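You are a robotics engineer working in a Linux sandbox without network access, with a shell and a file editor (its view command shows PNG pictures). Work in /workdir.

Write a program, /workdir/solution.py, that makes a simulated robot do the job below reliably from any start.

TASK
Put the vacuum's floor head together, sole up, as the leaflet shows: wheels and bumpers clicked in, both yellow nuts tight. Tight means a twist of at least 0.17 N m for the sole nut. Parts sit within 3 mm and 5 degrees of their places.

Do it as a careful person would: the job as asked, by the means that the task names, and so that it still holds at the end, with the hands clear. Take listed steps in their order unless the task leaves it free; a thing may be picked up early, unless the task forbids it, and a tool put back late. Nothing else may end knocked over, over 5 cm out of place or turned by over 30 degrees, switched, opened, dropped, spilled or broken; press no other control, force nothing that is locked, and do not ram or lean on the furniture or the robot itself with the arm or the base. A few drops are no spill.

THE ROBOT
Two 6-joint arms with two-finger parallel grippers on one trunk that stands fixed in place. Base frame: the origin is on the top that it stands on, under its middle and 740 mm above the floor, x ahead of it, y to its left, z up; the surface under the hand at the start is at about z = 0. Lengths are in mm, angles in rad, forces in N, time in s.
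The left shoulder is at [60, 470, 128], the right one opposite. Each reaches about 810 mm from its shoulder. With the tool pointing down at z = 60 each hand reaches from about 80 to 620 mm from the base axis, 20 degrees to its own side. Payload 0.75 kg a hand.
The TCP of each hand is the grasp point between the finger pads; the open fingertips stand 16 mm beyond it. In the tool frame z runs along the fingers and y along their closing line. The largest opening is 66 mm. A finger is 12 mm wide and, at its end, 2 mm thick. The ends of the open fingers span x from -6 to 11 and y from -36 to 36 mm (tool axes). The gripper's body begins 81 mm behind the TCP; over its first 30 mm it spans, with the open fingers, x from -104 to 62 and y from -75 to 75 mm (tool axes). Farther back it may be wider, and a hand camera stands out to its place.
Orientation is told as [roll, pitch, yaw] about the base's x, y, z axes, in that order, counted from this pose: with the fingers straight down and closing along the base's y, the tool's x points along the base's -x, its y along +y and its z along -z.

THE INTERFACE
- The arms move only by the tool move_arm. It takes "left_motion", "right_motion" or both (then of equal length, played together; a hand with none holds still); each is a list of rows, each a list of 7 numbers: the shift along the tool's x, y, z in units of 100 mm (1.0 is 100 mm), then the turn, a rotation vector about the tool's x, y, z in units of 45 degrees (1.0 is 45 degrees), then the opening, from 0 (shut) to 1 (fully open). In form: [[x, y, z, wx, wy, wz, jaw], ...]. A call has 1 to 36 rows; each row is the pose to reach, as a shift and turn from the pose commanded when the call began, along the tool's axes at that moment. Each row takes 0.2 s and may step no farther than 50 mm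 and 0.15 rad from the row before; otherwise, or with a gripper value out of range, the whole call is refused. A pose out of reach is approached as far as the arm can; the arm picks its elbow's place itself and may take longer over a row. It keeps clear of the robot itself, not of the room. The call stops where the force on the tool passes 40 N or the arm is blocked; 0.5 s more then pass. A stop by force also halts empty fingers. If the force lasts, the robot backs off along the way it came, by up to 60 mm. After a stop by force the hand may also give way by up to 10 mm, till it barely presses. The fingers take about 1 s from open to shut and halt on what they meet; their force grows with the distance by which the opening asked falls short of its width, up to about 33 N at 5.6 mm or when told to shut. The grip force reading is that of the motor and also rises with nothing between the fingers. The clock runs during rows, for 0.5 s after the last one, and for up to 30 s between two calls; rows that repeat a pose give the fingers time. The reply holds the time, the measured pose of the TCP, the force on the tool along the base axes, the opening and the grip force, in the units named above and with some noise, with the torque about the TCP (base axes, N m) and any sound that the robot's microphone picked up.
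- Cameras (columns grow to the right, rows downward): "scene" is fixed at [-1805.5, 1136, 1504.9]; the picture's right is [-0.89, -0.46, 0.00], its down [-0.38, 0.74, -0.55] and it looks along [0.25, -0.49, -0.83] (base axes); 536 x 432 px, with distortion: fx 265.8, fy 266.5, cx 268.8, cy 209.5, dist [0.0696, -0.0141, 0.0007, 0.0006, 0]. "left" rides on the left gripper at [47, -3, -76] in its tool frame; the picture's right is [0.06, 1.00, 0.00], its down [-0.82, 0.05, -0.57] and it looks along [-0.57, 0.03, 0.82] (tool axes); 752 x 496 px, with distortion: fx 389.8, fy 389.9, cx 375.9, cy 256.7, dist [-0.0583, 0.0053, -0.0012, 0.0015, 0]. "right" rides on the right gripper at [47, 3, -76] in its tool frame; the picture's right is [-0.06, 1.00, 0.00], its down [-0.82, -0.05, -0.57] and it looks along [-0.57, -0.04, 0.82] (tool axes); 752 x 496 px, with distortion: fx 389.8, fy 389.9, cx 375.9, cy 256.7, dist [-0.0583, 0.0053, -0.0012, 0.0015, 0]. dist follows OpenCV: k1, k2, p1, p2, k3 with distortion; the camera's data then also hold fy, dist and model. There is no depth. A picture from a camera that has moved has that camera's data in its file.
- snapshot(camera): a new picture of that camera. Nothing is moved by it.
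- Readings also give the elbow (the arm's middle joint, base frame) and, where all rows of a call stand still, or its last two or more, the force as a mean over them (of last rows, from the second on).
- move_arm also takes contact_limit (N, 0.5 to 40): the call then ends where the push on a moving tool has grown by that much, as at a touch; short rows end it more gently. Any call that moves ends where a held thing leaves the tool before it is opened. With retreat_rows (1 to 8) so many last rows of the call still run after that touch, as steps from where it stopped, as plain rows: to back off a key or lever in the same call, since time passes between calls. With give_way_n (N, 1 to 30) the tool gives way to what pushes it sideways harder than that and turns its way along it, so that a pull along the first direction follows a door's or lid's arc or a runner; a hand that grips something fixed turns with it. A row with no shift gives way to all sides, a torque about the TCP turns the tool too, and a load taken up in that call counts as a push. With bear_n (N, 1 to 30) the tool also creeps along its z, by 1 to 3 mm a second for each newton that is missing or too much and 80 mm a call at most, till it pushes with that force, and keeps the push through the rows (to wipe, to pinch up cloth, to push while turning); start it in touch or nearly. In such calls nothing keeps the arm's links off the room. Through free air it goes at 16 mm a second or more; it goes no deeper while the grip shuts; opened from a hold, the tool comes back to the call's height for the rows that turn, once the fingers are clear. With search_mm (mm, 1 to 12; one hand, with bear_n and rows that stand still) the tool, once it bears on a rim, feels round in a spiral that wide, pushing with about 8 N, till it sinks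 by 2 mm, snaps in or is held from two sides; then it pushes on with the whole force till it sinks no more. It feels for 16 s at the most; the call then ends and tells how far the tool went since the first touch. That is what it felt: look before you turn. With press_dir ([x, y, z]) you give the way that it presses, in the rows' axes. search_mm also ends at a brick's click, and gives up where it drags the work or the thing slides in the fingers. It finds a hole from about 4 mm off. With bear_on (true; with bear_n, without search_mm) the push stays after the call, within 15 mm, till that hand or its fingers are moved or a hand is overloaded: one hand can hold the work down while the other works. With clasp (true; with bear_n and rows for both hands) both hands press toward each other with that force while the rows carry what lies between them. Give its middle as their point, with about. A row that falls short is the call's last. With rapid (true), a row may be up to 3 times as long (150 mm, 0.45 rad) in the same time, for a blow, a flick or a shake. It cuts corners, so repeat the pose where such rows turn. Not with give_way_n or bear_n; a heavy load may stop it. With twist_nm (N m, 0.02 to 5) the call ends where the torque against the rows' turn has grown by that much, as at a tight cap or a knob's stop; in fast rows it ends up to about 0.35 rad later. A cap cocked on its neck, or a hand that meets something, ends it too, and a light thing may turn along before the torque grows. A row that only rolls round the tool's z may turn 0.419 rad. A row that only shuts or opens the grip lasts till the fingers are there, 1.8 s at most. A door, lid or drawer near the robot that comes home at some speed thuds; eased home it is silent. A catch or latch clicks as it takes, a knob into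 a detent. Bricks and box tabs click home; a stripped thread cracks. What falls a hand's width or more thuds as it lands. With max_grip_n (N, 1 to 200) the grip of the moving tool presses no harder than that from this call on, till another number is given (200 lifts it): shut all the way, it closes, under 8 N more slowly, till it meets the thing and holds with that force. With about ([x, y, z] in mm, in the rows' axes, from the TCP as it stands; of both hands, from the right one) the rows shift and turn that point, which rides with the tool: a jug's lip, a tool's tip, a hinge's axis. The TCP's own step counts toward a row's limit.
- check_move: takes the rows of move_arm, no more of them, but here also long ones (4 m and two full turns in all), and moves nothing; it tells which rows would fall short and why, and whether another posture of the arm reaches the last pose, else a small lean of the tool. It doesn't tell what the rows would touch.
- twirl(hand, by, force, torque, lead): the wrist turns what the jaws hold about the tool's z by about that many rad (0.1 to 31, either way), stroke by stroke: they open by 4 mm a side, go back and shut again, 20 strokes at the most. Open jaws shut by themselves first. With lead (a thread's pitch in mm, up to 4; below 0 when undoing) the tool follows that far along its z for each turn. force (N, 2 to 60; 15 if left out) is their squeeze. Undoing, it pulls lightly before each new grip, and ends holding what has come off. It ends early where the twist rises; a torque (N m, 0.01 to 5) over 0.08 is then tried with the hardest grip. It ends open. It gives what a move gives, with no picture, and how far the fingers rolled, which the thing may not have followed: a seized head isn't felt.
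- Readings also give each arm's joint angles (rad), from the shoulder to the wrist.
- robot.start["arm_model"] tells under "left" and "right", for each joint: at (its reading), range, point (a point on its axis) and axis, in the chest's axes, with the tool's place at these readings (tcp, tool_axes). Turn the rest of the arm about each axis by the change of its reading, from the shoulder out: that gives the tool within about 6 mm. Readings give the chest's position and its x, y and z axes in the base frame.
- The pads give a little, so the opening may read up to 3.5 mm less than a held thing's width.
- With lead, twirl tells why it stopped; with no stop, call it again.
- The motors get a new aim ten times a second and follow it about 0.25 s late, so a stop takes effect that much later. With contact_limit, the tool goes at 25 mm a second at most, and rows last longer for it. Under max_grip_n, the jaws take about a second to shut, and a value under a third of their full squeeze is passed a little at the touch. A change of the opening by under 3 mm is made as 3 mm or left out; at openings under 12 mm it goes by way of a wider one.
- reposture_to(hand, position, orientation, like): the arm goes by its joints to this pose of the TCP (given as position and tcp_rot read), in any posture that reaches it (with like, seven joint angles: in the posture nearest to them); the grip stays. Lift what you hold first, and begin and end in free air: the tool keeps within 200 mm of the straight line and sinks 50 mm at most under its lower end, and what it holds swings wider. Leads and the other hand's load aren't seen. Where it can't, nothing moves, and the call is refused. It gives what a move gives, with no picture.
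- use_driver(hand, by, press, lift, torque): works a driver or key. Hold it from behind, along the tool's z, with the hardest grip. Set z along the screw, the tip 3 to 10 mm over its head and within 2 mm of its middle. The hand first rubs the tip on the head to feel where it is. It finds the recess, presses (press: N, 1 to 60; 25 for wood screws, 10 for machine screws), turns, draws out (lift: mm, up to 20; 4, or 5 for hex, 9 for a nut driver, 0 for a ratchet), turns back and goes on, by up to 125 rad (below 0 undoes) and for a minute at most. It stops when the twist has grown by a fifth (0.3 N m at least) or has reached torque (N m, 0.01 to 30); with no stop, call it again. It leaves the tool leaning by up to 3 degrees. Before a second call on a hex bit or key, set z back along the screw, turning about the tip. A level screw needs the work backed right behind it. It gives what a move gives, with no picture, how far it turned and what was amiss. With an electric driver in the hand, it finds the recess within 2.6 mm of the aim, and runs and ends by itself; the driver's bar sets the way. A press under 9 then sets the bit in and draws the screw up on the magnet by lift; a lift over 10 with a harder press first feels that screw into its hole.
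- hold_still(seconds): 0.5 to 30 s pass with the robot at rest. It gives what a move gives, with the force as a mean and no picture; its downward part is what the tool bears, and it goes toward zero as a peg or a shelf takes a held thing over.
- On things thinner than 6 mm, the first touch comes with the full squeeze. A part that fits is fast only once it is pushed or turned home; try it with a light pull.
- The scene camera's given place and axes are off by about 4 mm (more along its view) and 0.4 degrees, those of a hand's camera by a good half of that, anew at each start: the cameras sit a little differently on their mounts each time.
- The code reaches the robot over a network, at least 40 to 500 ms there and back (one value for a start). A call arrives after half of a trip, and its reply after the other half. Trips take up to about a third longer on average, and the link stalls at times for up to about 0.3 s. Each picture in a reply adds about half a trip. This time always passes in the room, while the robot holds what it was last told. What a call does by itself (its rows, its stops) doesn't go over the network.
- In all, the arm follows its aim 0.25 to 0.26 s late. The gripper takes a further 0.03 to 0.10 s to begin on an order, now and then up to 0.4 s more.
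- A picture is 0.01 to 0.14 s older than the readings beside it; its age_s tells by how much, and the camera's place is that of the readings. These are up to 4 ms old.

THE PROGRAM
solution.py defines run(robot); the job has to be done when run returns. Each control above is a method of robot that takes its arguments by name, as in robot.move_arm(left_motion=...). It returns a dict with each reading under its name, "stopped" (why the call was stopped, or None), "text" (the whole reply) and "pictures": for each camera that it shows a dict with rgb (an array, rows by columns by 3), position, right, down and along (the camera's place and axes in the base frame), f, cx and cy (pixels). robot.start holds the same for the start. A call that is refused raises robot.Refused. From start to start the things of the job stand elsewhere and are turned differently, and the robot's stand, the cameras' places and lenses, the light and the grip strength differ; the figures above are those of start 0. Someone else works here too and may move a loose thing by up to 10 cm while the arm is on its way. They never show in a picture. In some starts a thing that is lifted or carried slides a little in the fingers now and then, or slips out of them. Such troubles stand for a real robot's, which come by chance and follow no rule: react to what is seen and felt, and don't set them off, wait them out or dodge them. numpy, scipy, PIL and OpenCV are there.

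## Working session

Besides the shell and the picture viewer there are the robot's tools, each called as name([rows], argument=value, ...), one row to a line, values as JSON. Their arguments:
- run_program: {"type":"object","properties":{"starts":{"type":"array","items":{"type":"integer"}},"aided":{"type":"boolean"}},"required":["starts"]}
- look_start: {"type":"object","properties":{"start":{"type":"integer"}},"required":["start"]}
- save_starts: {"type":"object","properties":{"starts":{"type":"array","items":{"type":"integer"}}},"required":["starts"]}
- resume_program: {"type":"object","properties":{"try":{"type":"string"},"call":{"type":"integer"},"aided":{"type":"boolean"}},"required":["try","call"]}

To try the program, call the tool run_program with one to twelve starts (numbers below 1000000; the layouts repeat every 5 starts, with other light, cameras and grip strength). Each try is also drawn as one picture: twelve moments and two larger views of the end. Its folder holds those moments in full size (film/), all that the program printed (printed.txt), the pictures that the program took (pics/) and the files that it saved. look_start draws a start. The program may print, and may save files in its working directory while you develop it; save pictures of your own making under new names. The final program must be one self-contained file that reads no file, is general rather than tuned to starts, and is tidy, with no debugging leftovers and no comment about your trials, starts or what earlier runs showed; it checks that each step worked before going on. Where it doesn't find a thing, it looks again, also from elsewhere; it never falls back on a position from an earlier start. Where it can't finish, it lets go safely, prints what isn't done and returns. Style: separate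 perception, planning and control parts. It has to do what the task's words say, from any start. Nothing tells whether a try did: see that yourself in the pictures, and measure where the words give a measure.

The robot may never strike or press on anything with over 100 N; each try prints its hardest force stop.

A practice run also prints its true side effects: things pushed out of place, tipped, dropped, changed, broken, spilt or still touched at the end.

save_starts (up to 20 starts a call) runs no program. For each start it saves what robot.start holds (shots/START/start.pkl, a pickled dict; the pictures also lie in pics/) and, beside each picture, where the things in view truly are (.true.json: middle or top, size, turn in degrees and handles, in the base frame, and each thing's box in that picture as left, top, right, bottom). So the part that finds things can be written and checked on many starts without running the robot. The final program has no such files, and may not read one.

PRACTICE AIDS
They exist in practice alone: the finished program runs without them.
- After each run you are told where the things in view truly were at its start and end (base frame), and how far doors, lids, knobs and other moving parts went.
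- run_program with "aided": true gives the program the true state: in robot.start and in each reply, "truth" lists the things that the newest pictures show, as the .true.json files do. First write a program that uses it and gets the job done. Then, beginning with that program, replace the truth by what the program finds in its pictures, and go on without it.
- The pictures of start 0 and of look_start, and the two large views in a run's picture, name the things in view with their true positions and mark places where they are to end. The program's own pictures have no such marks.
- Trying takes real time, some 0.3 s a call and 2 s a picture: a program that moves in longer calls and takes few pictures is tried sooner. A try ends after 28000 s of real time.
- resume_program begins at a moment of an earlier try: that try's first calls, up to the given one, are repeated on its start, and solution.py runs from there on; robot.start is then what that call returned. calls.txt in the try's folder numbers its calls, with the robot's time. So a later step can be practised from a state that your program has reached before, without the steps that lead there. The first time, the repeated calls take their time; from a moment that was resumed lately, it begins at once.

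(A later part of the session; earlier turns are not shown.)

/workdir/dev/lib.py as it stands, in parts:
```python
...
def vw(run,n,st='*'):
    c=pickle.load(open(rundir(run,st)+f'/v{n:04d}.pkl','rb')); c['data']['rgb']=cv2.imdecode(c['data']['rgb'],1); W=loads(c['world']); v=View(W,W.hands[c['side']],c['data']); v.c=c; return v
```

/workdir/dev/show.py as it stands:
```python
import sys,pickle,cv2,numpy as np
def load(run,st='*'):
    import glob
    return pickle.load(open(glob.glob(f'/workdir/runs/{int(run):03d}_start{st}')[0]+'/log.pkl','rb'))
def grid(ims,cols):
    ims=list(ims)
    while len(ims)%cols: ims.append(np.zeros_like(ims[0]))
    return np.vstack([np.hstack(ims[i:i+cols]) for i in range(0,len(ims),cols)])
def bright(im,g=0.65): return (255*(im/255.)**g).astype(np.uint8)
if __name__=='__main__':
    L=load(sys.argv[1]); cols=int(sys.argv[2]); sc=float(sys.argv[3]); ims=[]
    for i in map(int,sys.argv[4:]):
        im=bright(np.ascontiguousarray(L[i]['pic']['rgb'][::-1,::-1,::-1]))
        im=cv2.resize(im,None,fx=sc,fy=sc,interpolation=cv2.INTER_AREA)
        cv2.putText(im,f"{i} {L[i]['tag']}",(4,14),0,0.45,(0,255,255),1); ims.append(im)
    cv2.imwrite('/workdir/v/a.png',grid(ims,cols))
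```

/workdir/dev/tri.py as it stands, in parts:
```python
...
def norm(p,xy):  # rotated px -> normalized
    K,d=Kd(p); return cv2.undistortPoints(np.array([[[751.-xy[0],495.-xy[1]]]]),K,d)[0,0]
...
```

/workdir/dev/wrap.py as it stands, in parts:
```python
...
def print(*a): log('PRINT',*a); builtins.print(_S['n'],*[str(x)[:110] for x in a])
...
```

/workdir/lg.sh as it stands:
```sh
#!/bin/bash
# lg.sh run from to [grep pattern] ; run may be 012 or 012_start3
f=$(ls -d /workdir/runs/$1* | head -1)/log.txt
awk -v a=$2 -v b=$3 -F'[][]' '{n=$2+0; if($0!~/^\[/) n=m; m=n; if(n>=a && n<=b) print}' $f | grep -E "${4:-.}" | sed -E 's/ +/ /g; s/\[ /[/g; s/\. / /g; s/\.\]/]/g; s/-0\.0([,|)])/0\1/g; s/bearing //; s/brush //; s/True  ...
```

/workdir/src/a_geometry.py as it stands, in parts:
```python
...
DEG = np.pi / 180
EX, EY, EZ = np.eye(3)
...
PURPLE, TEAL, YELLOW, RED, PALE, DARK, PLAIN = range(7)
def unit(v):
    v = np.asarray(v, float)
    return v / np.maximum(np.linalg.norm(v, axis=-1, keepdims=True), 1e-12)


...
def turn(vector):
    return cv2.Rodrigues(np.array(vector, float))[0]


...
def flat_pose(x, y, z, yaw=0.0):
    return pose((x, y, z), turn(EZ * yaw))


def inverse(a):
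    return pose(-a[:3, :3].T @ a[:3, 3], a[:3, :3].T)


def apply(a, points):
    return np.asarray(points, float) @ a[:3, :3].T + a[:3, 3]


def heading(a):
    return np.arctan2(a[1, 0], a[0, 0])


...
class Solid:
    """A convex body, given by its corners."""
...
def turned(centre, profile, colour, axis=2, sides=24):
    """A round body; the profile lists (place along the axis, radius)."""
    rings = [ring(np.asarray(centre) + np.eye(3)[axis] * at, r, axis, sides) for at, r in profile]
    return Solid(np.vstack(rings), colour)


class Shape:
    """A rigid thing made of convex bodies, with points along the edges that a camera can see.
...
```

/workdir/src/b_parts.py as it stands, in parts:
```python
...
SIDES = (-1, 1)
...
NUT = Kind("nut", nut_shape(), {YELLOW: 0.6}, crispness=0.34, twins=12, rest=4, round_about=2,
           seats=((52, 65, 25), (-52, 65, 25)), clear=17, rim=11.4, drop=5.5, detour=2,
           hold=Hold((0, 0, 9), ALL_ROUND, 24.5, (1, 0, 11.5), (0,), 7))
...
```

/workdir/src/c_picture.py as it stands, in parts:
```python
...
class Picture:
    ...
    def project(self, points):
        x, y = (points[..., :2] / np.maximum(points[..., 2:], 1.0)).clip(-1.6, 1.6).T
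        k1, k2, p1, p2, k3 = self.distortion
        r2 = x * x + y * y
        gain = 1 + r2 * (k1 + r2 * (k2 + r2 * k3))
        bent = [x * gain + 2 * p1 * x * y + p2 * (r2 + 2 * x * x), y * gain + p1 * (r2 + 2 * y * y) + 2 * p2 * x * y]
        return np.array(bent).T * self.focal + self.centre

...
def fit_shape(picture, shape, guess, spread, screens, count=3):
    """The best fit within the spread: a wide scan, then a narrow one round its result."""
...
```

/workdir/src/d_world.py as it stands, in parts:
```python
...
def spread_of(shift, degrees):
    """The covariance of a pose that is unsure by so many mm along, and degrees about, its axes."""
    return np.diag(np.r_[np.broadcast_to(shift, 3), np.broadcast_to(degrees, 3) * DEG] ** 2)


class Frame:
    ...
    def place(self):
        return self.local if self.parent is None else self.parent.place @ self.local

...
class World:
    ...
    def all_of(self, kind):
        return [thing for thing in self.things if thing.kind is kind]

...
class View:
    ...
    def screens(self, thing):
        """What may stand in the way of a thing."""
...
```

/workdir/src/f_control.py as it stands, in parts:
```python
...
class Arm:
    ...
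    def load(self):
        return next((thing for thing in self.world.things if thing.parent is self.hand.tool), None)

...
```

View /workdir/v/a.png

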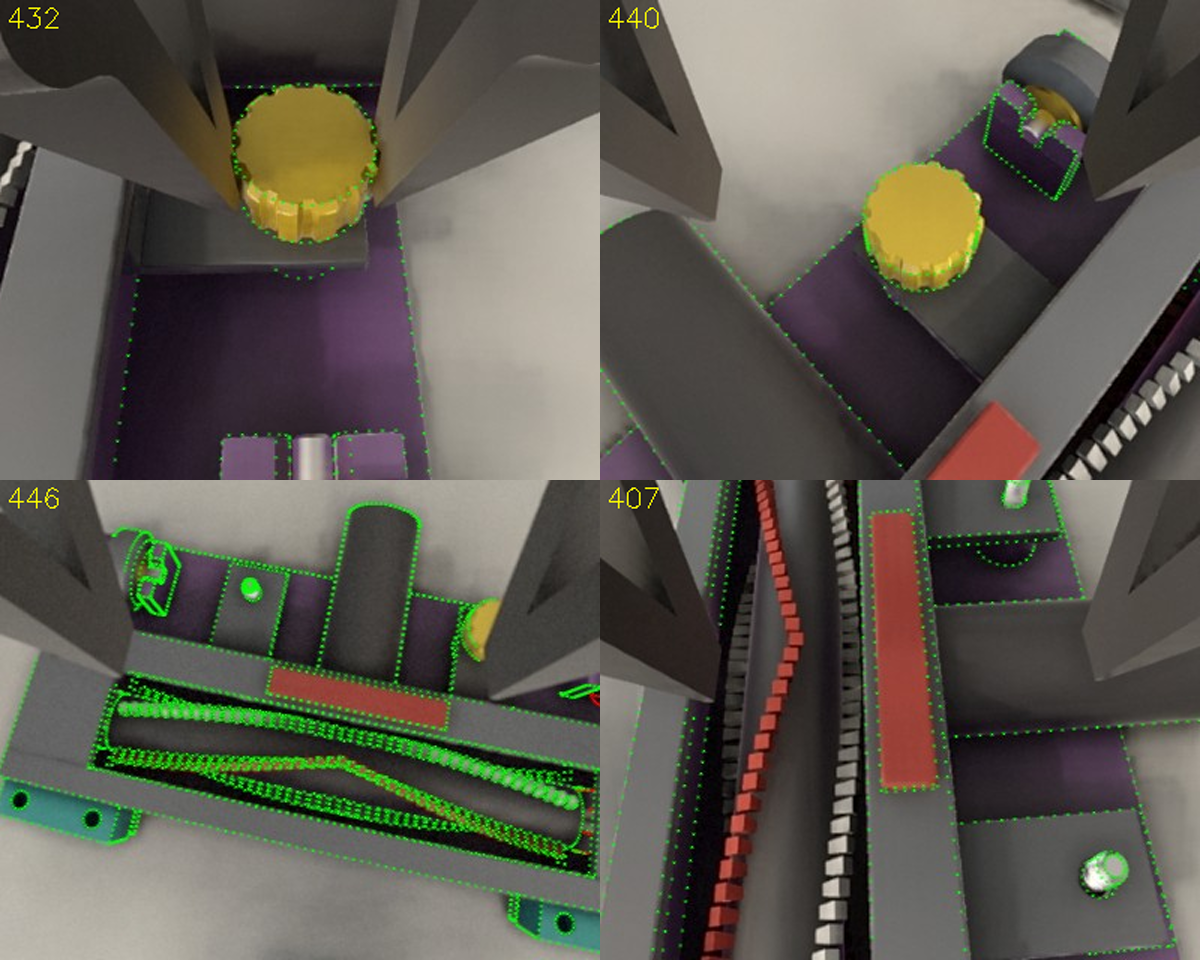

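```bash
cd /workdir; cat > /tmp/t.py <<'E'
import pickle,glob
last={}
for f in sorted(glob.glob('/workdir/runs/022_start2/v0*.pkl')):
    c=pickle.load(open(f,'rb'))
    if c['n']>580: break
    for t in c['truth'] or []:
        if any(w in t['name'] for w in ('leaf','towel','shirt','tray')):
            k=(tuple(t['centre']),t['yaw'])
            if last.get(t['name']+str(t['centre'][1]>0 if 'tray' in t['name'] else ''))!=k: print(c['n'],c['side'],t['name'],k,t['size'],t.get('tilt'))
            last[t['name']+str(t['centre'][1]>0 if 'tray' in t['name'] else '')]=k
E
python3 /tmp/t.py | head -30; ./lg.sh 022_start2 465 515 'move' 90; ./lg.sh 022_start2 200 382 'heard' 120; ls shots
```

```text
8 right brush roll tray ((133.0, 278.0, 15.0), -88.0) [170.0, 290.0, 29.0] 0
[466] move r 7 t=802 [183.6 -59.4 73.9] F [-1 -4 -10] Tz 0.02 gap 23.4 30.9 
[468] move r 15 t=805 [226.3 -318.5 167.9] F [1 4 -5] Tz -0.04 gap 23.4 30.4 
[471] move l 14 t=809 [150.6 22.7 175.7] F [-4 7 -4] Tz 0.09 gap 65.5 0.0 
[474] move l 14 t=816 [228.9 322.4 166.5] F [-1 3 -4] Tz -0.05 gap 65.5 0.0 
[477] move r 14 t=820 [149.9 -21.1 176.2] F [-6 -16 -14] Tz -0.1 gap 23.4 30.9 
[480] move r 14 t=828 [228.2 -317.4 168.1] F [5 6 -2] Tz 0.0 gap 23.4 30.2 
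[483] move l 14 t=832 [189.6 72 103.7] F [-4 9 -7] Tz 0.04 gap 65.5 0.1 
[486] move l 14 t=839 [228.8 321.6 166.6] F [1 -3 -2] Tz 0.03 gap 65.5 0.1 
[489] move r 13 t=842 [187.1 -72.7 107.5] F [1 4 -2] Tz -0.03 gap 23.4 31.5 
[492] move r 14 t=851 [228.4 -317.7 167.8] F [2 4 -7] Tz 0.03 gap 23.4 30.8 
[495] move l 24 t=856 [215.5 61.7 105.6] F [-0 2 -2] Tz -0.01 gap 65.5 0.1 
[498] move l 24 t=865 [229.3 322.1 169.3] F [5 -2 1] Tz -0.01 gap 65.5 0.1 
[501] move r 24 t=870 [213.5 -62.1 108.8] F [1 4 -0] Tz -0.06 gap 23.4 30.4 
[504] move r 24 t=880 [227.6 -318.8 168.5] F [-1 2 -6] Tz 0.03 gap 23.4 31.4 
[507] move l 13 t=884 [258.2 41.2 119.5] F [2 -7 1] Tz -0.01 gap 65.5 0.1 
[510] move l 13 t=890 [230.7 319.4 166.3] F [1 -3 -1] Tz 0.02 gap 65.5 0.3 
[513] move r 13 t=893 [260.5 -43.8 126.7] F [-2 -8 -4] Tz -0.24 gap 23.8 30.9 
[210] move r 7 t=395 [186.3 -107.3 59.2] F [4 10 21] Tz 0.06 gap 0.0 24.0 heard: snap
[262] move l 7 t=475 [213.6 112.6 55.4] F [5 -9 19] Tz 0.01 gap 0.0 23.5 heard: snap
[336] move l 7 t=590 [109.7 120.9 44.5] F [1 -8 13] Tz -0.03 gap 0.0 23.0 heard: snap
[378] move r 7 t=660 [81.8 -87.8 49.4] F [0 9 14] Tz 0.0 gap 0.0 21.9 heard: snap
0
1
2
3
4
5
6
7
8
9Traceback (most recent call last):
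  File "/tmp/t.py", line 8, in <module>
    k=(tuple(t['centre']),t['yaw'])
                          ~^^^^^^^
KeyError: 'yaw'
```

View /workdir/runs/022_start1/film.png

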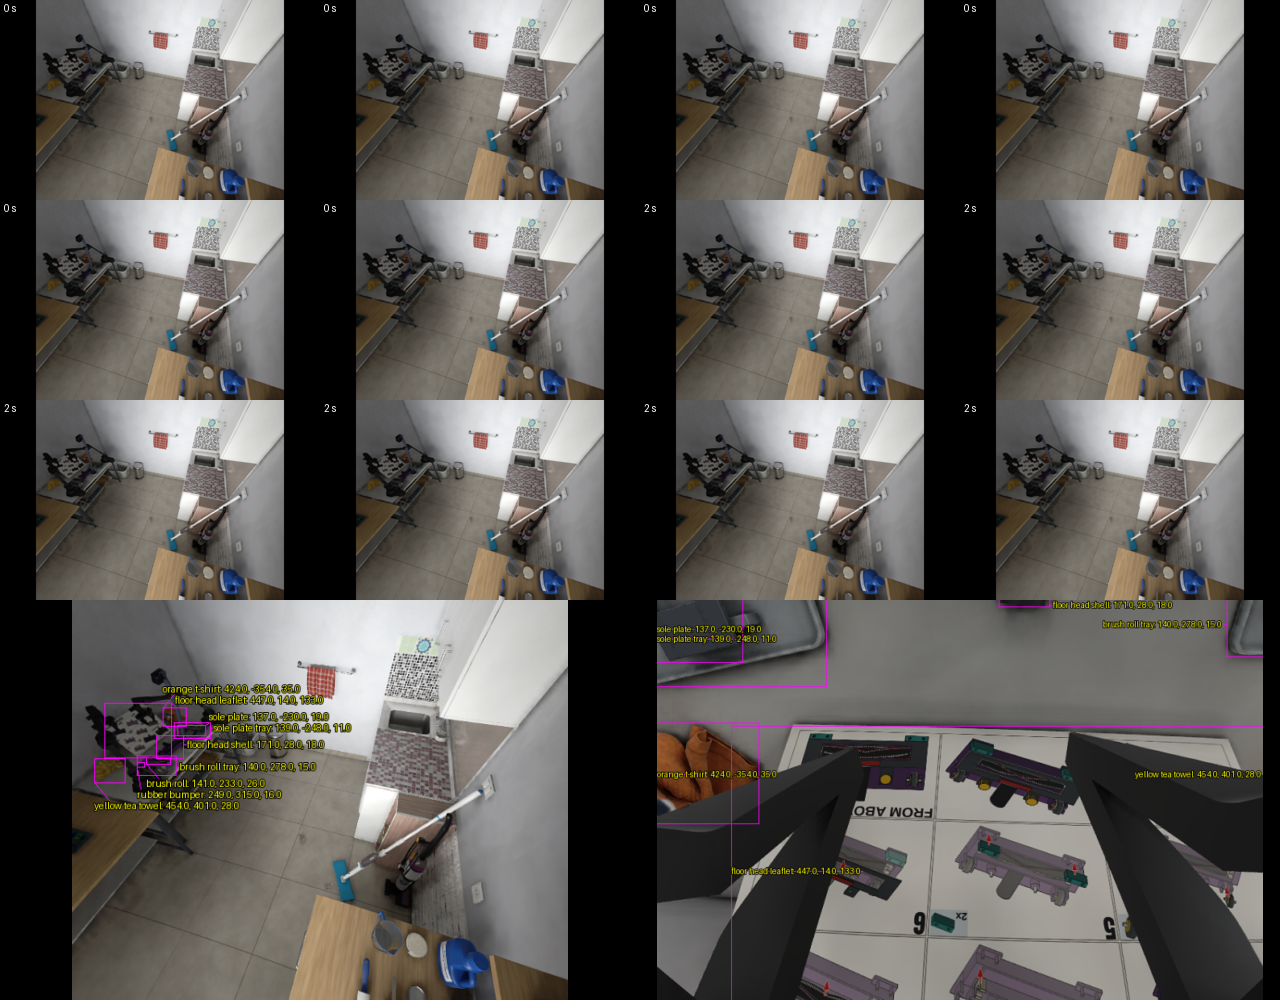

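```bash
cd /workdir; cat > /tmp/t.py <<'E'
exec(open('/workdir/dev/lib.py').read())
ims=[]
for n in (412,415,429,440):
    v=vw(22,n,2); W=v.world
    t=min(W.all_of(NUT),key=lambda t:np.linalg.norm(t.place[:3,3]-v.camera.place[:3,3]))
    c=v.picture.project(apply(inverse(v.camera.place)@t.place,np.array([[0,0,7.]])))[0].astype(int)
    im=bright(v.picture.rgb[...,::-1].astype(np.uint8))
    im=np.pad(im,((70,70),(70,70),(0,0)))[c[1]:c[1]+140,c[0]:c[0]+140][::-1,::-1]
    ims.append(cv2.resize(im,None,fx=2.5,fy=2.5,interpolation=cv2.INTER_CUBIC))
cv2.imwrite('/workdir/v/a.png',grid(ims,4))
E
python3 /tmp/t.py; cat dev/refine.py | head -50
```

```text
# refine.py shape_function KIND run... : linearised refinement of the numeric literals of a shape over stored views
exec(open('/workdir/dev/lib.py').read())
import re,inspect
fn,kind=sys.argv[1],globals()[sys.argv[2]]
src=inspect.getsource(globals()[fn]); lits=sys.argv[3].split(',')
def make(l,d):
    g=dict(globals()); exec(re.sub(r'(?<![\w.])'+re.escape(l)+r'(?![\w.])',f'({l}+{d})',src),g); return g[fn]()
from scipy.spatial import cKDTree
base=kind.shape; D=[]
for l in lits:
    s=make(l,0.01); d,i=cKDTree(np.c_[s.points,np.abs(s.tangents)*5]).query(np.c_[base.points,np.abs(base.tangents)*5]); m=s.points[i]-base.points
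    m-=base.tangents*(m*base.tangents).sum(1,keepdims=True); m[np.linalg.norm(m,axis=1)>0.05]=0; D.append(m/0.01)
D=np.array(D); tree=cKDTree(base.points); A=np.zeros((len(lits),)*2); b=np.zeros(len(lits)); ms=[]
for run in sys.argv[4:]:
    run,_,st=run.partition('_')
    for f in sorted(glob.glob(rundir(run,st or '*')+'/v*.pkl')):
        v=vw(run,int(f[-8:-4]),st or '*')
        for t in v.world.all_of(kind):
            guess,spread=v.belief.relative(v.camera,t)
            if np.linalg.norm(guess[:3,3])>160+base.radius or guess[2,3]<0: continue
            sc=v.screens(t); fit=fit_shape(v.picture,base,guess,spread+spread_of(2,1),sc,2)
            if fit.merit/kind.crispness<0.8: continue
            ms.append(fit.match); o=Outline(v.picture,base,fit.place,sc); idx=tree.query(o.points)[1]
            wh,cl=v.picture.edges_near(o.pixels,o.normals,o.colours,4); lk=cl*np.exp(-.5*(wh/1.6)**2); sh=cl*lk/(lk.sum(1,keepdims=True)+.15)*o.weights[:,None]/4
            w=sh.sum(1); r=(sh*wh).sum(1)
            Jp=np.array([((v.picture.project(apply(fit.place,o.points+0.01*d[idx]))-o.pixels)*o.normals).sum(1)/0.01 for d in D]).T; J=o.rates(fit.place)
            H=np.linalg.inv(J.T@(J*w[:,None])+np.linalg.inv(spread_of(5,3))); C=Jp.T@(J*w[:,None])
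            A+=Jp.T@(Jp*w[:,None])-C@H@C.T; b+=Jp.T@r-C@H@J.T@r
C=np.linalg.inv(A+np.eye(len(lits))/0.4**2); x=C@b
print(len(ms),'views, match',np.mean(ms).round(4)); print(' '.join(f'{l}->{float(l)+d:.2f}({s:.2f})' for l,d,s in zip(lits,x,np.sqrt(np.diag(C)))))
```

View /workdir/v/a.png

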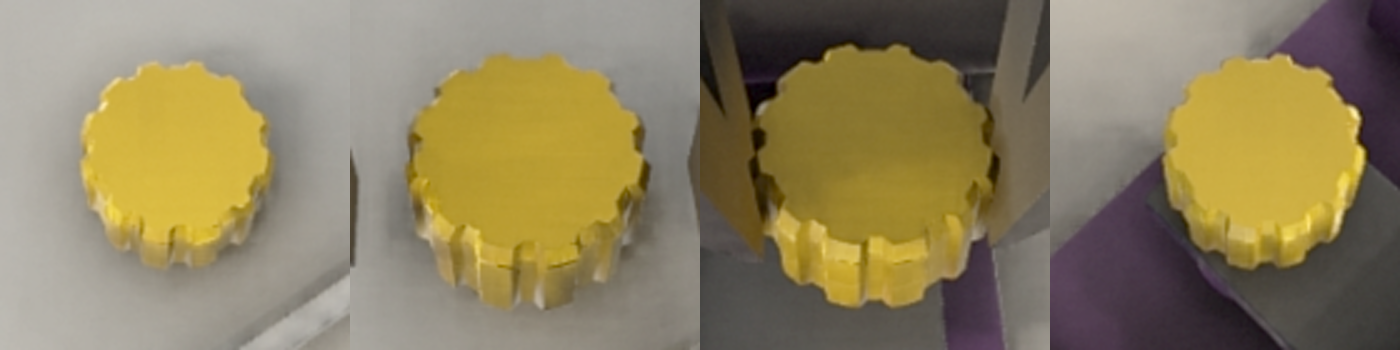

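```bash
cd /workdir; sed -n 60,218p src/a_geometry.py; cat dev/zb.py
```

```text
def heading(a):
    return np.arctan2(a[1, 0], a[0, 0])


def nudged(a, step):
    """The pose a, shifted by step[:3] and turned by step[3:] in its own axes."""
    return a @ pose(step[:3], turn(step[3:]))


def offset(a, b):
    """The step that nudges a to b."""
    between = inverse(a) @ b
    return np.r_[between[:3, 3], turn_vector(between)]


def alike(a, b, shift, degrees):
    step = offset(a, b)
    return np.linalg.norm(step[:3]) < shift and np.linalg.norm(step[3:]) < degrees * DEG


def adjoint(a):
    """Turns a small step in the axes of the pose a into the same motion in the outer axes."""
    x, y, z = a[:3, 3]
    result = np.zeros((6, 6))
    result[:3, :3] = result[3:, 3:] = a[:3, :3]
    result[:3, 3:] = np.array([(0, -z, y), (z, 0, -x), (-y, x, 0)]) @ a[:3, :3]
    return result


def angle_between(u, v):
    return np.arccos(np.clip(unit(u) @ unit(v), -1, 1))


class Solid:
    """A convex body, given by its corners."""

    def __init__(self, corners, colour=PLAIN, outlined=True):
        self.corners = np.asarray(corners, float)
        self.colour, self.outlined = colour, outlined
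        hull = ConvexHull(self.corners)
        self.planes = np.unique(hull.equations.round(5), axis=0)
        self.middle = (self.corners.min(0) + self.corners.max(0)) / 2
        self.radius = np.linalg.norm(self.corners - self.middle, axis=1).max()
        self.edges = []
        for face, neighbours in enumerate(hull.neighbors):
            for k, other in enumerate(neighbours):
                normals = hull.equations[[face, other], :3]
                if other > face and normals[0] @ normals[1] < 0.9999:
                    self.edges.append((np.delete(hull.simplices[face], k), normals))

    def contains(self, points):
        return (points @ self.planes[:, :3].T + self.planes[:, 3]).max(-1) < 0


def box(xs, ys, zs, colour=PLAIN, outlined=True):
    return Solid([(x, y, z) for x in xs for y in ys for z in zs], colour, outlined)


def slab(xs, outline, colour):
    """A convex outline in y and z, drawn out along x."""
    return Solid([(x, y, z) for x in xs for y, z in outline], colour)


def ring(centre, radius, axis=2, sides=24):
    angles = np.arange(sides) * 2 * np.pi / sides
    u, v = np.eye(3)[(axis + 1) % 3], np.eye(3)[(axis + 2) % 3]
    return np.asarray(centre, float) + radius * (np.outer(np.cos(angles), u) + np.outer(np.sin(angles), v))


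def turned(centre, profile, colour, axis=2, sides=24):
    """A round body; the profile lists (place along the axis, radius)."""
    rings = [ring(np.asarray(centre) + np.eye(3)[axis] * at, r, axis, sides) for at, r in profile]
    return Solid(np.vstack(rings), colour)


class Shape:
    """A rigid thing made of convex bodies, with points along the edges that a camera can see.

    Marks are further lines on it, each as (points, the way that it faces, colour)."""

    def __init__(self, solids, marks=()):
        self.solids = solids
        rows = np.array([row for solid in solids if solid.outlined for ends, normals in solid.edges
                         for row in self._samples(*solid.corners[ends], normals, solid.colour)]).reshape(-1, 14)
        rows = list(rows[self._exposed(rows)])
        for line, normal, colour in marks:
            for a, b in zip(line[:-1], line[1:]):
                rows += self._samples(np.array(a, float), np.array(b, float), [unit(normal)] * 2, colour)
        rows = np.array(rows).reshape(-1, 14)
        self.points, self.tangents, self.lengths = rows[:, :3], rows[:, 3:6], rows[:, 12]
        self.normals, self.colours = rows[:, 6:12].reshape(-1, 2, 3), rows[:, 13].astype(int)
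        bend = (self.normals[:, 0] * self.normals[:, 1]).sum(1)
        self.rounded = (bend > np.cos(24 * DEG)) & (bend < 0.9999)
        self.corners = np.vstack([solid.corners for solid in solids] or [self.points])
        self.middle = (self.corners.min(0) + self.corners.max(0)) / 2
        self.radius = np.linalg.norm(self.corners - self.middle, axis=1).max()

    @staticmethod
    def _samples(a, b, normals, colour):
        length = np.linalg.norm(b - a)
        count = max(1, round(length / np.clip(length / 16, 2.0, 3.0)))
        return [np.r_[a + (b - a) * (k + 0.5) / count, (b - a) / length, normals[0], normals[1], length / count, colour]
                for k in range(count)]

    def _exposed(self, rows):
        """Which edge points are neither buried nor on a seam between flush faces."""
        points, tangents, first, second = rows[:, :3], rows[:, 3:6], rows[:, 6:9], rows[:, 9:12]
        aside = np.cross(tangents, first)
        filled = sum(self.contains(points + 0.15 * (np.cos(angle) * first + np.sin(angle) * aside)).astype(int)
                     for angle in (np.arange(16) + 0.5) * np.pi / 8)
        blunt = ((first * second).sum(1) > np.cos(40 * DEG)) & ~self.contains(points + 0.1 * (first + second))
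        return blunt | ((filled != 8) & (filled < 15))

    @cached_property
    def probes(self):
        """For each colour, points spread through the bodies of that colour."""
        random = np.random.default_rng(0)
        result = {}
        for colour in {solid.colour for solid in self.solids}:
            bodies = [solid for solid in self.solids if solid.colour == colour]
            corners = np.vstack([solid.corners for solid in bodies])
            points = random.uniform(corners.min(0), corners.max(0), (4000, 3))
            result[colour] = points[np.any([solid.contains(points) for solid in bodies], axis=0)][:100]
        return result

    @cached_property
    def _batches(self):
        """The bodies' middles, radii and planes, stacked by their number of faces."""
        groups = [[solid for solid in self.solids if len(solid.planes) == count]
                  for count in {len(solid.planes) for solid in self.solids}]
        return [[np.array([getattr(solid, name) for solid in group]) for name in ("middle", "radius", "planes")]
                for group in groups]

    def contains(self, points):
        inside = np.zeros(len(points), bool)
        for middles, radii, planes in self._batches:
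            which, body = np.nonzero(cdist(points, middles) < radii)
            heights = np.einsum("nkj,nj->nk", planes[body, :, :3], points[which]) + planes[body, :, 3]
            inside[which[(heights < 0).all(1)]] = True
        return inside

    def hides(self, eye, points):
        rays, distances = unit(points - eye), np.linalg.norm(points - eye, axis=1)
        hidden = np.zeros(len(points), bool)
        for middles, radii, planes in self._batches:
            which, body = np.nonzero((rays @ (middles - eye).T) ** 2 > ((middles - eye) ** 2).sum(1) - radii ** 2)
            rate = np.einsum("nkj,nj->nk", planes[body, :, :3], rays[which]) + 1e-12
            reach = -(planes[..., :3] @ eye + planes[..., 3])[body] / rate
            enter, leave = np.where(rate < 0, reach, 0).max(1), np.where(rate > 0, reach, np.inf).min(1)
            hidden[which[(leave - enter > 0.05) & (enter < distances[which] - 0.6)]] = True
        return hidden

    def seen_from(self, eye):
        """Indices of the edge points that show from this place."""
        facing = np.einsum("nkj,nj->nk", self.normals, eye - self.points) > 0
        chosen = np.flatnonzero(np.where(self.rounded, facing[:, 0] != facing[:, 1], facing.any(1)))
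        return chosen[~self.hides(eye, self.points[chosen])]


# zb.py run... : height of each part over the shell by vision alone, minus the true height
exec(open('/workdir/dev/lib.py').read())
import collections
N={'bearing block':BLOCK,'brush roll':ROLL,'rear wheel':WHEEL,'rubber bumper':BUMPER,'sole plate':PLATE,'sole nut':NUT}; out=collections.defaultdict(list)
for run in sys.argv[1:]:
    run,_,st=run.partition('_')
    for f in sorted(glob.glob(rundir(run,st or '*')+'/v*.pkl')):
        v=vw(run,int(f[-8:-4]),st or '*'); W=v.world
        if not W.shell or not v.c['truth']: continue
        def fit(t):
            g,s=v.belief.relative(v.camera,t); r=fit_shape(v.picture,t.kind.shape,g,s+unrest(t,3,1)+spread_of(2,.3),v.screens(t),2); return r.place if r.merit/t.kind.crispness>(.5 if t.kind is PLATE else .85) else None
        near=[t for t in W.things if t.kind is not SHELL and np.linalg.norm((t.place-v.camera.place)[:3,3])<150 and np.linalg.norm((t.place-W.shell.place)[:2,3])<140]
        S=fit(W.shell) if near else None
        if S is None: continue
        for t in near:
            P=fit(t); tr=[x for x in v.c['truth'] if N.get(x['name']) is t.kind and np.linalg.norm(x['centre']-apply(t.place,t.kind.shape.middle))<12]
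            if P is not None and tr: out[t.kind.name,t.parent not in(None,W.shell)].append(apply(inverse(S)@P,t.kind.shape.middle)[2]-tr[0]['centre'][2])
for k,x in sorted(out.items()): print(k,len(x),np.median(x).round(2),np.std(x).round(2))
```

```bash
cd /workdir; cat > dev/nut.py <<'E'
exec(open('/workdir/dev/lib.py').read())
def toothed(R=12.5,r=11.3,h=13.5,c=1.0,w=2.0):
    tooth=np.array([(x,s*y,z) for x,y,z in [(9,w+.5,0),(R-.15,w,0),(R-.15,w,h-c*1.3),(R-c,w*.9,h),(9,w+.5,h)] for s in SIDES])
    return Shape([turned((0,0,0),[(0,r),(h-c*1.3,r),(h,r-c*.8)],YELLOW)]+[Solid(tooth@turn(EZ*k*30*DEG).T,YELLOW) for k in range(12)])
M={'now':NUT.shape,'cham':Shape([turned((0,0,0),[(0,12.2),(12.2,12.2),(13.5,11.3)],YELLOW)]),'cone':Shape([turned((0,0,0),[(0,12.3),(13.5,11.4)],YELLOW)]),'tooth':toothed()}
V=[]
for d in sorted(glob.glob('/workdir/runs/0[12][0-9]_*')):
    run,st=d.split('/')[-1].split('_start')
    if int(run)<16: continue
    for f in sorted(glob.glob(d+'/v*.pkl')):
        n=int(f[-8:-4])
        if run=='022' and n>456: continue
        try: v=vw(run,n,st)
        except Exception as e: continue
        for t in v.world.all_of(NUT):
            g=inverse(v.camera.place)@t.place
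            if np.linalg.norm(g[:3,3])<170 and abs(g[0,3])<25 and g[2,3]>60:
                tr=[x for x in v.c['truth'] or [] if 'nut' in x['name'] and np.linalg.norm(x['centre']-apply(t.place,t.kind.shape.middle))<8 and x['tilt']==0]
                if tr: V.append((v,t,tr[0]))
print(len(V))
for k,sh in M.items():
    R=[];t0=time.time()
    for v,t,tr in V:
        P=flat_pose(*t.place[:2,3],tr['centre'][2]-6.75,heading(t.place)); g=inverse(v.camera.place)@P
        f=fit_shape(v.picture,sh,g,spread_of((2.5,2.5,4),(4,4,10)),v.screens(t),3); Q=v.camera.place@f.place
        eye=unit((v.camera.place[:3,3]-Q[:3,3])*(1,1,0))
        R.append([f.merit,(Q-P)[2,3],Q[:3,2]@eye/DEG,Q[:3,2]@np.cross(EZ,eye)/DEG])
    R=np.array(R); print(k,np.median(R,0),R.std(0),R[:,0].min().round(2),round((time.time()-t0)/len(V),2))
E
python3 dev/nut.py
```

```text
11Traceback (most recent call last):
  File "/workdir/dev/nut.py", line 25, in <module>
    f=fit_shape(v.picture,sh,g,spread_of((2.5,2.5,4),(4,4,10)),v.screens(t),3); Q=v.camera.place@f.place
                                                               ~~~~~~~~~^^^
  File "/workdir/src/d_world.py", line 295, in screens
    if thing.original is None or thing.original not in (other, other.parent)]
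       ^^^^^^^^^^^^^^
AttributeError: 'Thing' object has no attribute 'original'
```

```bash
cd /workdir; sed -i '1a Thing.original=None' dev/nut.py; sed -i 's/except Exception as e: continue/except Exception as e: print(run,e); break/' dev/nut.py; python3 dev/nut.py
```

```text
11
now [0.4  1.16 5.01 0.27] [0.03 1.76 3.16 1.35] 0.35 0.19
cham [ 0.39  1.02  3.06 -0.05] [0.03 1.33 1.14 1.23] 0.35 0.1
cone [ 0.4   1.43  2.62 -0.15] [0.02 2.55 3.04 1.42] 0.35 0.09
tooth [0.34 0.26 1.56 0.26] [0.03 0.96 0.68 0.67] 0.29 0.14
```

```bash
cd /workdir; python3 - <<'E'
s=open('dev/nut.py').read()
i=s.index("M={"); j=s.index("V=[]")
s=s[:i]+"""M={str(p):Shape([turned((0,0,0),[(0,p[0]),(p[2]-1.4,p[1]),(p[2],p[3])],YELLOW)]) for p in [(12.1,12.1,13.5,11.1),(12.1,12.1,13,11.1),(12,12,13,11),(12,12.2,13.2,11),(11.9,12.2,13.5,11.0),(12,12.3,13.5,11.2)]}
M['t13']=toothed(h=13);M['t13b']=toothed(h=13,w=1.8,r=11.4)
"""+s[j:]
open('dev/nut.py','w').write(s)
E
python3 dev/nut.py
```

```text
11
(12.1, 12.1, 13.5, 11.1) [0.38 1.85 2.53 0.09] [0.03 1.74 2.76 1.57] 0.35 0.19
(12.1, 12.1, 13, 11.1) [ 0.39  2.37  2.28 -0.18] [0.03 1.61 1.38 1.54] 0.37 0.1
(12, 12, 13, 11) [ 0.39  3.08  2.62 -0.07] [0.03 1.86 1.39 1.52] 0.36 0.1
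(12, 12.2, 13.2, 11) [ 0.38  2.11  1.11 -0.08] [0.02 1.45 0.81 1.26] 0.36 0.1
(11.9, 12.2, 13.5, 11.0) [0.4  1.57 1.56 0.27] [0.02 1.15 0.97 1.25] 0.36 0.1
(12, 12.3, 13.5, 11.2) [0.38 1.05 1.5  0.4 ] [0.03 1.46 2.08 1.36] 0.35 0.1
t13 [0.35 0.98 1.26 0.27] [0.03 0.91 0.75 0.54] 0.27 0.13
t13b [0.42 1.18 0.6  0.01] [0.04 0.94 0.87 0.41] 0.34 0.12
```

```bash
cd /workdir; python3 - <<'E'
s=open('dev/nut.py').read()
i=s.index("M={"); j=s.index("V=[]")
s=s[:i]+"""M={str(p):Shape([turned((0,0,0),[(0,p[0]),(p[2]-1.4,p[1]),(p[2],p[3])],YELLOW)]) for p in [(12.05,12.35,13.4,11.15),(12.1,12.35,13.2,11.15),(12.1,12.4,13.2,11.1),(12.15,12.3,13.1,11.2),(12.2,12.3,13.2,11.1)]}
"""+s[j:]
open('dev/nut.py','w').write(s)
E
python3 dev/nut.py; python3 - <<'E'
import json,glob
for s in range(5):
    seen={}
    for f in glob.glob(f'/workdir/shots/{s}/pics/*.true.json'):
        d=json.load(open(f)); d=d if isinstance(d,list) else d.get('things',d)
        for t in d:
            if any(w in t['name'] for w in ('leaf','tray')): seen[t['name']]={k:v for k,v in t.items() if k in('centre','size','yaw')}
    print(s,seen)
E
```

```text
11
(12.05, 12.35, 13.4, 11.15) [0.39 1.99 1.26 0.32] [0.03 1.17 1.58 0.58] 0.35 0.19
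(12.1, 12.35, 13.2, 11.15) [0.39 1.98 1.26 0.07] [0.03 1.25 1.67 1.37] 0.36 0.1
(12.1, 12.4, 13.2, 11.1) [ 0.38  1.04  1.06 -0.4 ] [0.03 1.31 1.8  1.08] 0.34 0.11
(12.15, 12.3, 13.1, 11.2) [0.4  2.19 1.62 0.16] [0.03 1.3  1.06 1.07] 0.35 0.1
(12.2, 12.3, 13.2, 11.1) [0.4  1.04 1.98 0.17] [0.03 1.4  1.42 1.21] 0.35 0.1
0 {'floor head leaflet': {'centre': [464.0, 52.0, 133.0], 'size': [420.0, 193.0, 265.0], 'yaw': -85.0}, 'sole plate tray': {'centre': [164.0, -271.0, 11.0], 'size': [190.0, 290.0, 22.0], 'yaw': -90.0}, 'brush roll tray': {'centre': [139.0, 278.0, 15.0], 'size': [170.0, 290.0, 29.0], 'yaw': -87.0}}
1 {'floor head leaflet': {'centre': [447.0, 14.0, 133.0], 'size': [420.0, 193.0, 265.0], 'yaw': -94.0}, 'sole plate tray': {'centre': [139.0, -248.0, 11.0], 'size': [190.0, 290.0, 22.0], 'yaw': -83.0}, 'brush roll tray': {'centre': [140.0, 278.0, 15.0], 'size': [170.0, 290.0, 29.0], 'yaw': -89.0}}
2 {'floor head leaflet': {'centre': [470.0, 64.0, 133.0], 'size': [420.0, 193.0, 265.0], 'yaw': -90.0}, 'brush roll tray': {'centre': [133.0, 278.0, 15.0], 'size': [170.0, 290.0, 29.0], 'yaw': -88.0}, 'sole plate tray': {'centre': [169.0, -267.0, 11.0], 'size': [190.0, 290.0, 22.0], 'yaw': -93.0}}
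3 {'floor head leaflet': {'centre': [447.0, 3.0, 133.0], 'size': [420.0, 193.0, 265.0], 'yaw': -87.0}, 'brush roll tray': {'centre': [129.0, 280.0, 15.0], 'size': [170.0, 290.0, 29.0], 'yaw': -91.0}, 'sole plate tray': {'centre': [155.0, -260.0, 11.0], 'size': [190.0, 290.0, 22.0], 'yaw': -97.0}}
4 {'floor head leaflet': {'centre': [440.0, 55.0, 133.0], 'size': [420.0, 193.0, 265.0], 'yaw': -86.0}, 'brush roll tray': {'centre': [142.0, 281.0, 15.0], 'size': [170.0, 290.0, 29.0], 'yaw': -85.0}, 'sole plate tray': {'centre': [125.0, -263.0, 11.0], 'size': [190.0, 290.0, 22.0], 'yaw': -87.0}}
```

```bash
cd /workdir; python3 - <<'E'
s=open('dev/nut.py').read()
i=s.index("M={"); j=s.index("V=[]")
s=s[:i]+"""M={str(p):toothed(*p) for p in [(12.5,11.4,13,1,1.8),(12.6,11.5,13.2,1,1.7),(12.6,11.5,13.2,1.2,1.7),(12.6,11.4,13.2,0.9,1.6),(12.7,11.4,13.2,1,1.6),(12.65,11.6,13.2,1,1.5),(12.65,11.5,13,1,1.6)]}
"""+s[j:]
open('dev/nut.py','w').write(s)
E
python3 dev/nut.py
```

```text
11
(12.5, 11.4, 13, 1, 1.8) [0.42 1.18 0.6  0.01] [0.04 0.94 0.87 0.41] 0.34 0.22
(12.6, 11.5, 13.2, 1, 1.7) [ 0.43  0.34  0.83 -0.19] [0.03 0.95 0.89 0.45] 0.36 0.14
(12.6, 11.5, 13.2, 1.2, 1.7) [ 0.44  0.9   1.29 -0.06] [0.03 0.94 0.42 0.42] 0.36 0.13
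(12.6, 11.4, 13.2, 0.9, 1.6) [ 0.44 -0.01  0.61 -0.1 ] [0.03 0.81 0.93 0.48] 0.36 0.12
(12.7, 11.4, 13.2, 1, 1.6) [ 0.37 -0.31  1.06  0.05] [0.03 0.81 0.9  0.54] 0.3 0.13
(12.65, 11.6, 13.2, 1, 1.5) [ 0.44  0.27  1.06 -0.09] [0.03 0.93 0.81 0.34] 0.37 0.13
(12.65, 11.5, 13, 1, 1.6) [ 0.44  0.59  0.85 -0.12] [0.03 0.95 0.84 0.33] 0.36 0.13
```

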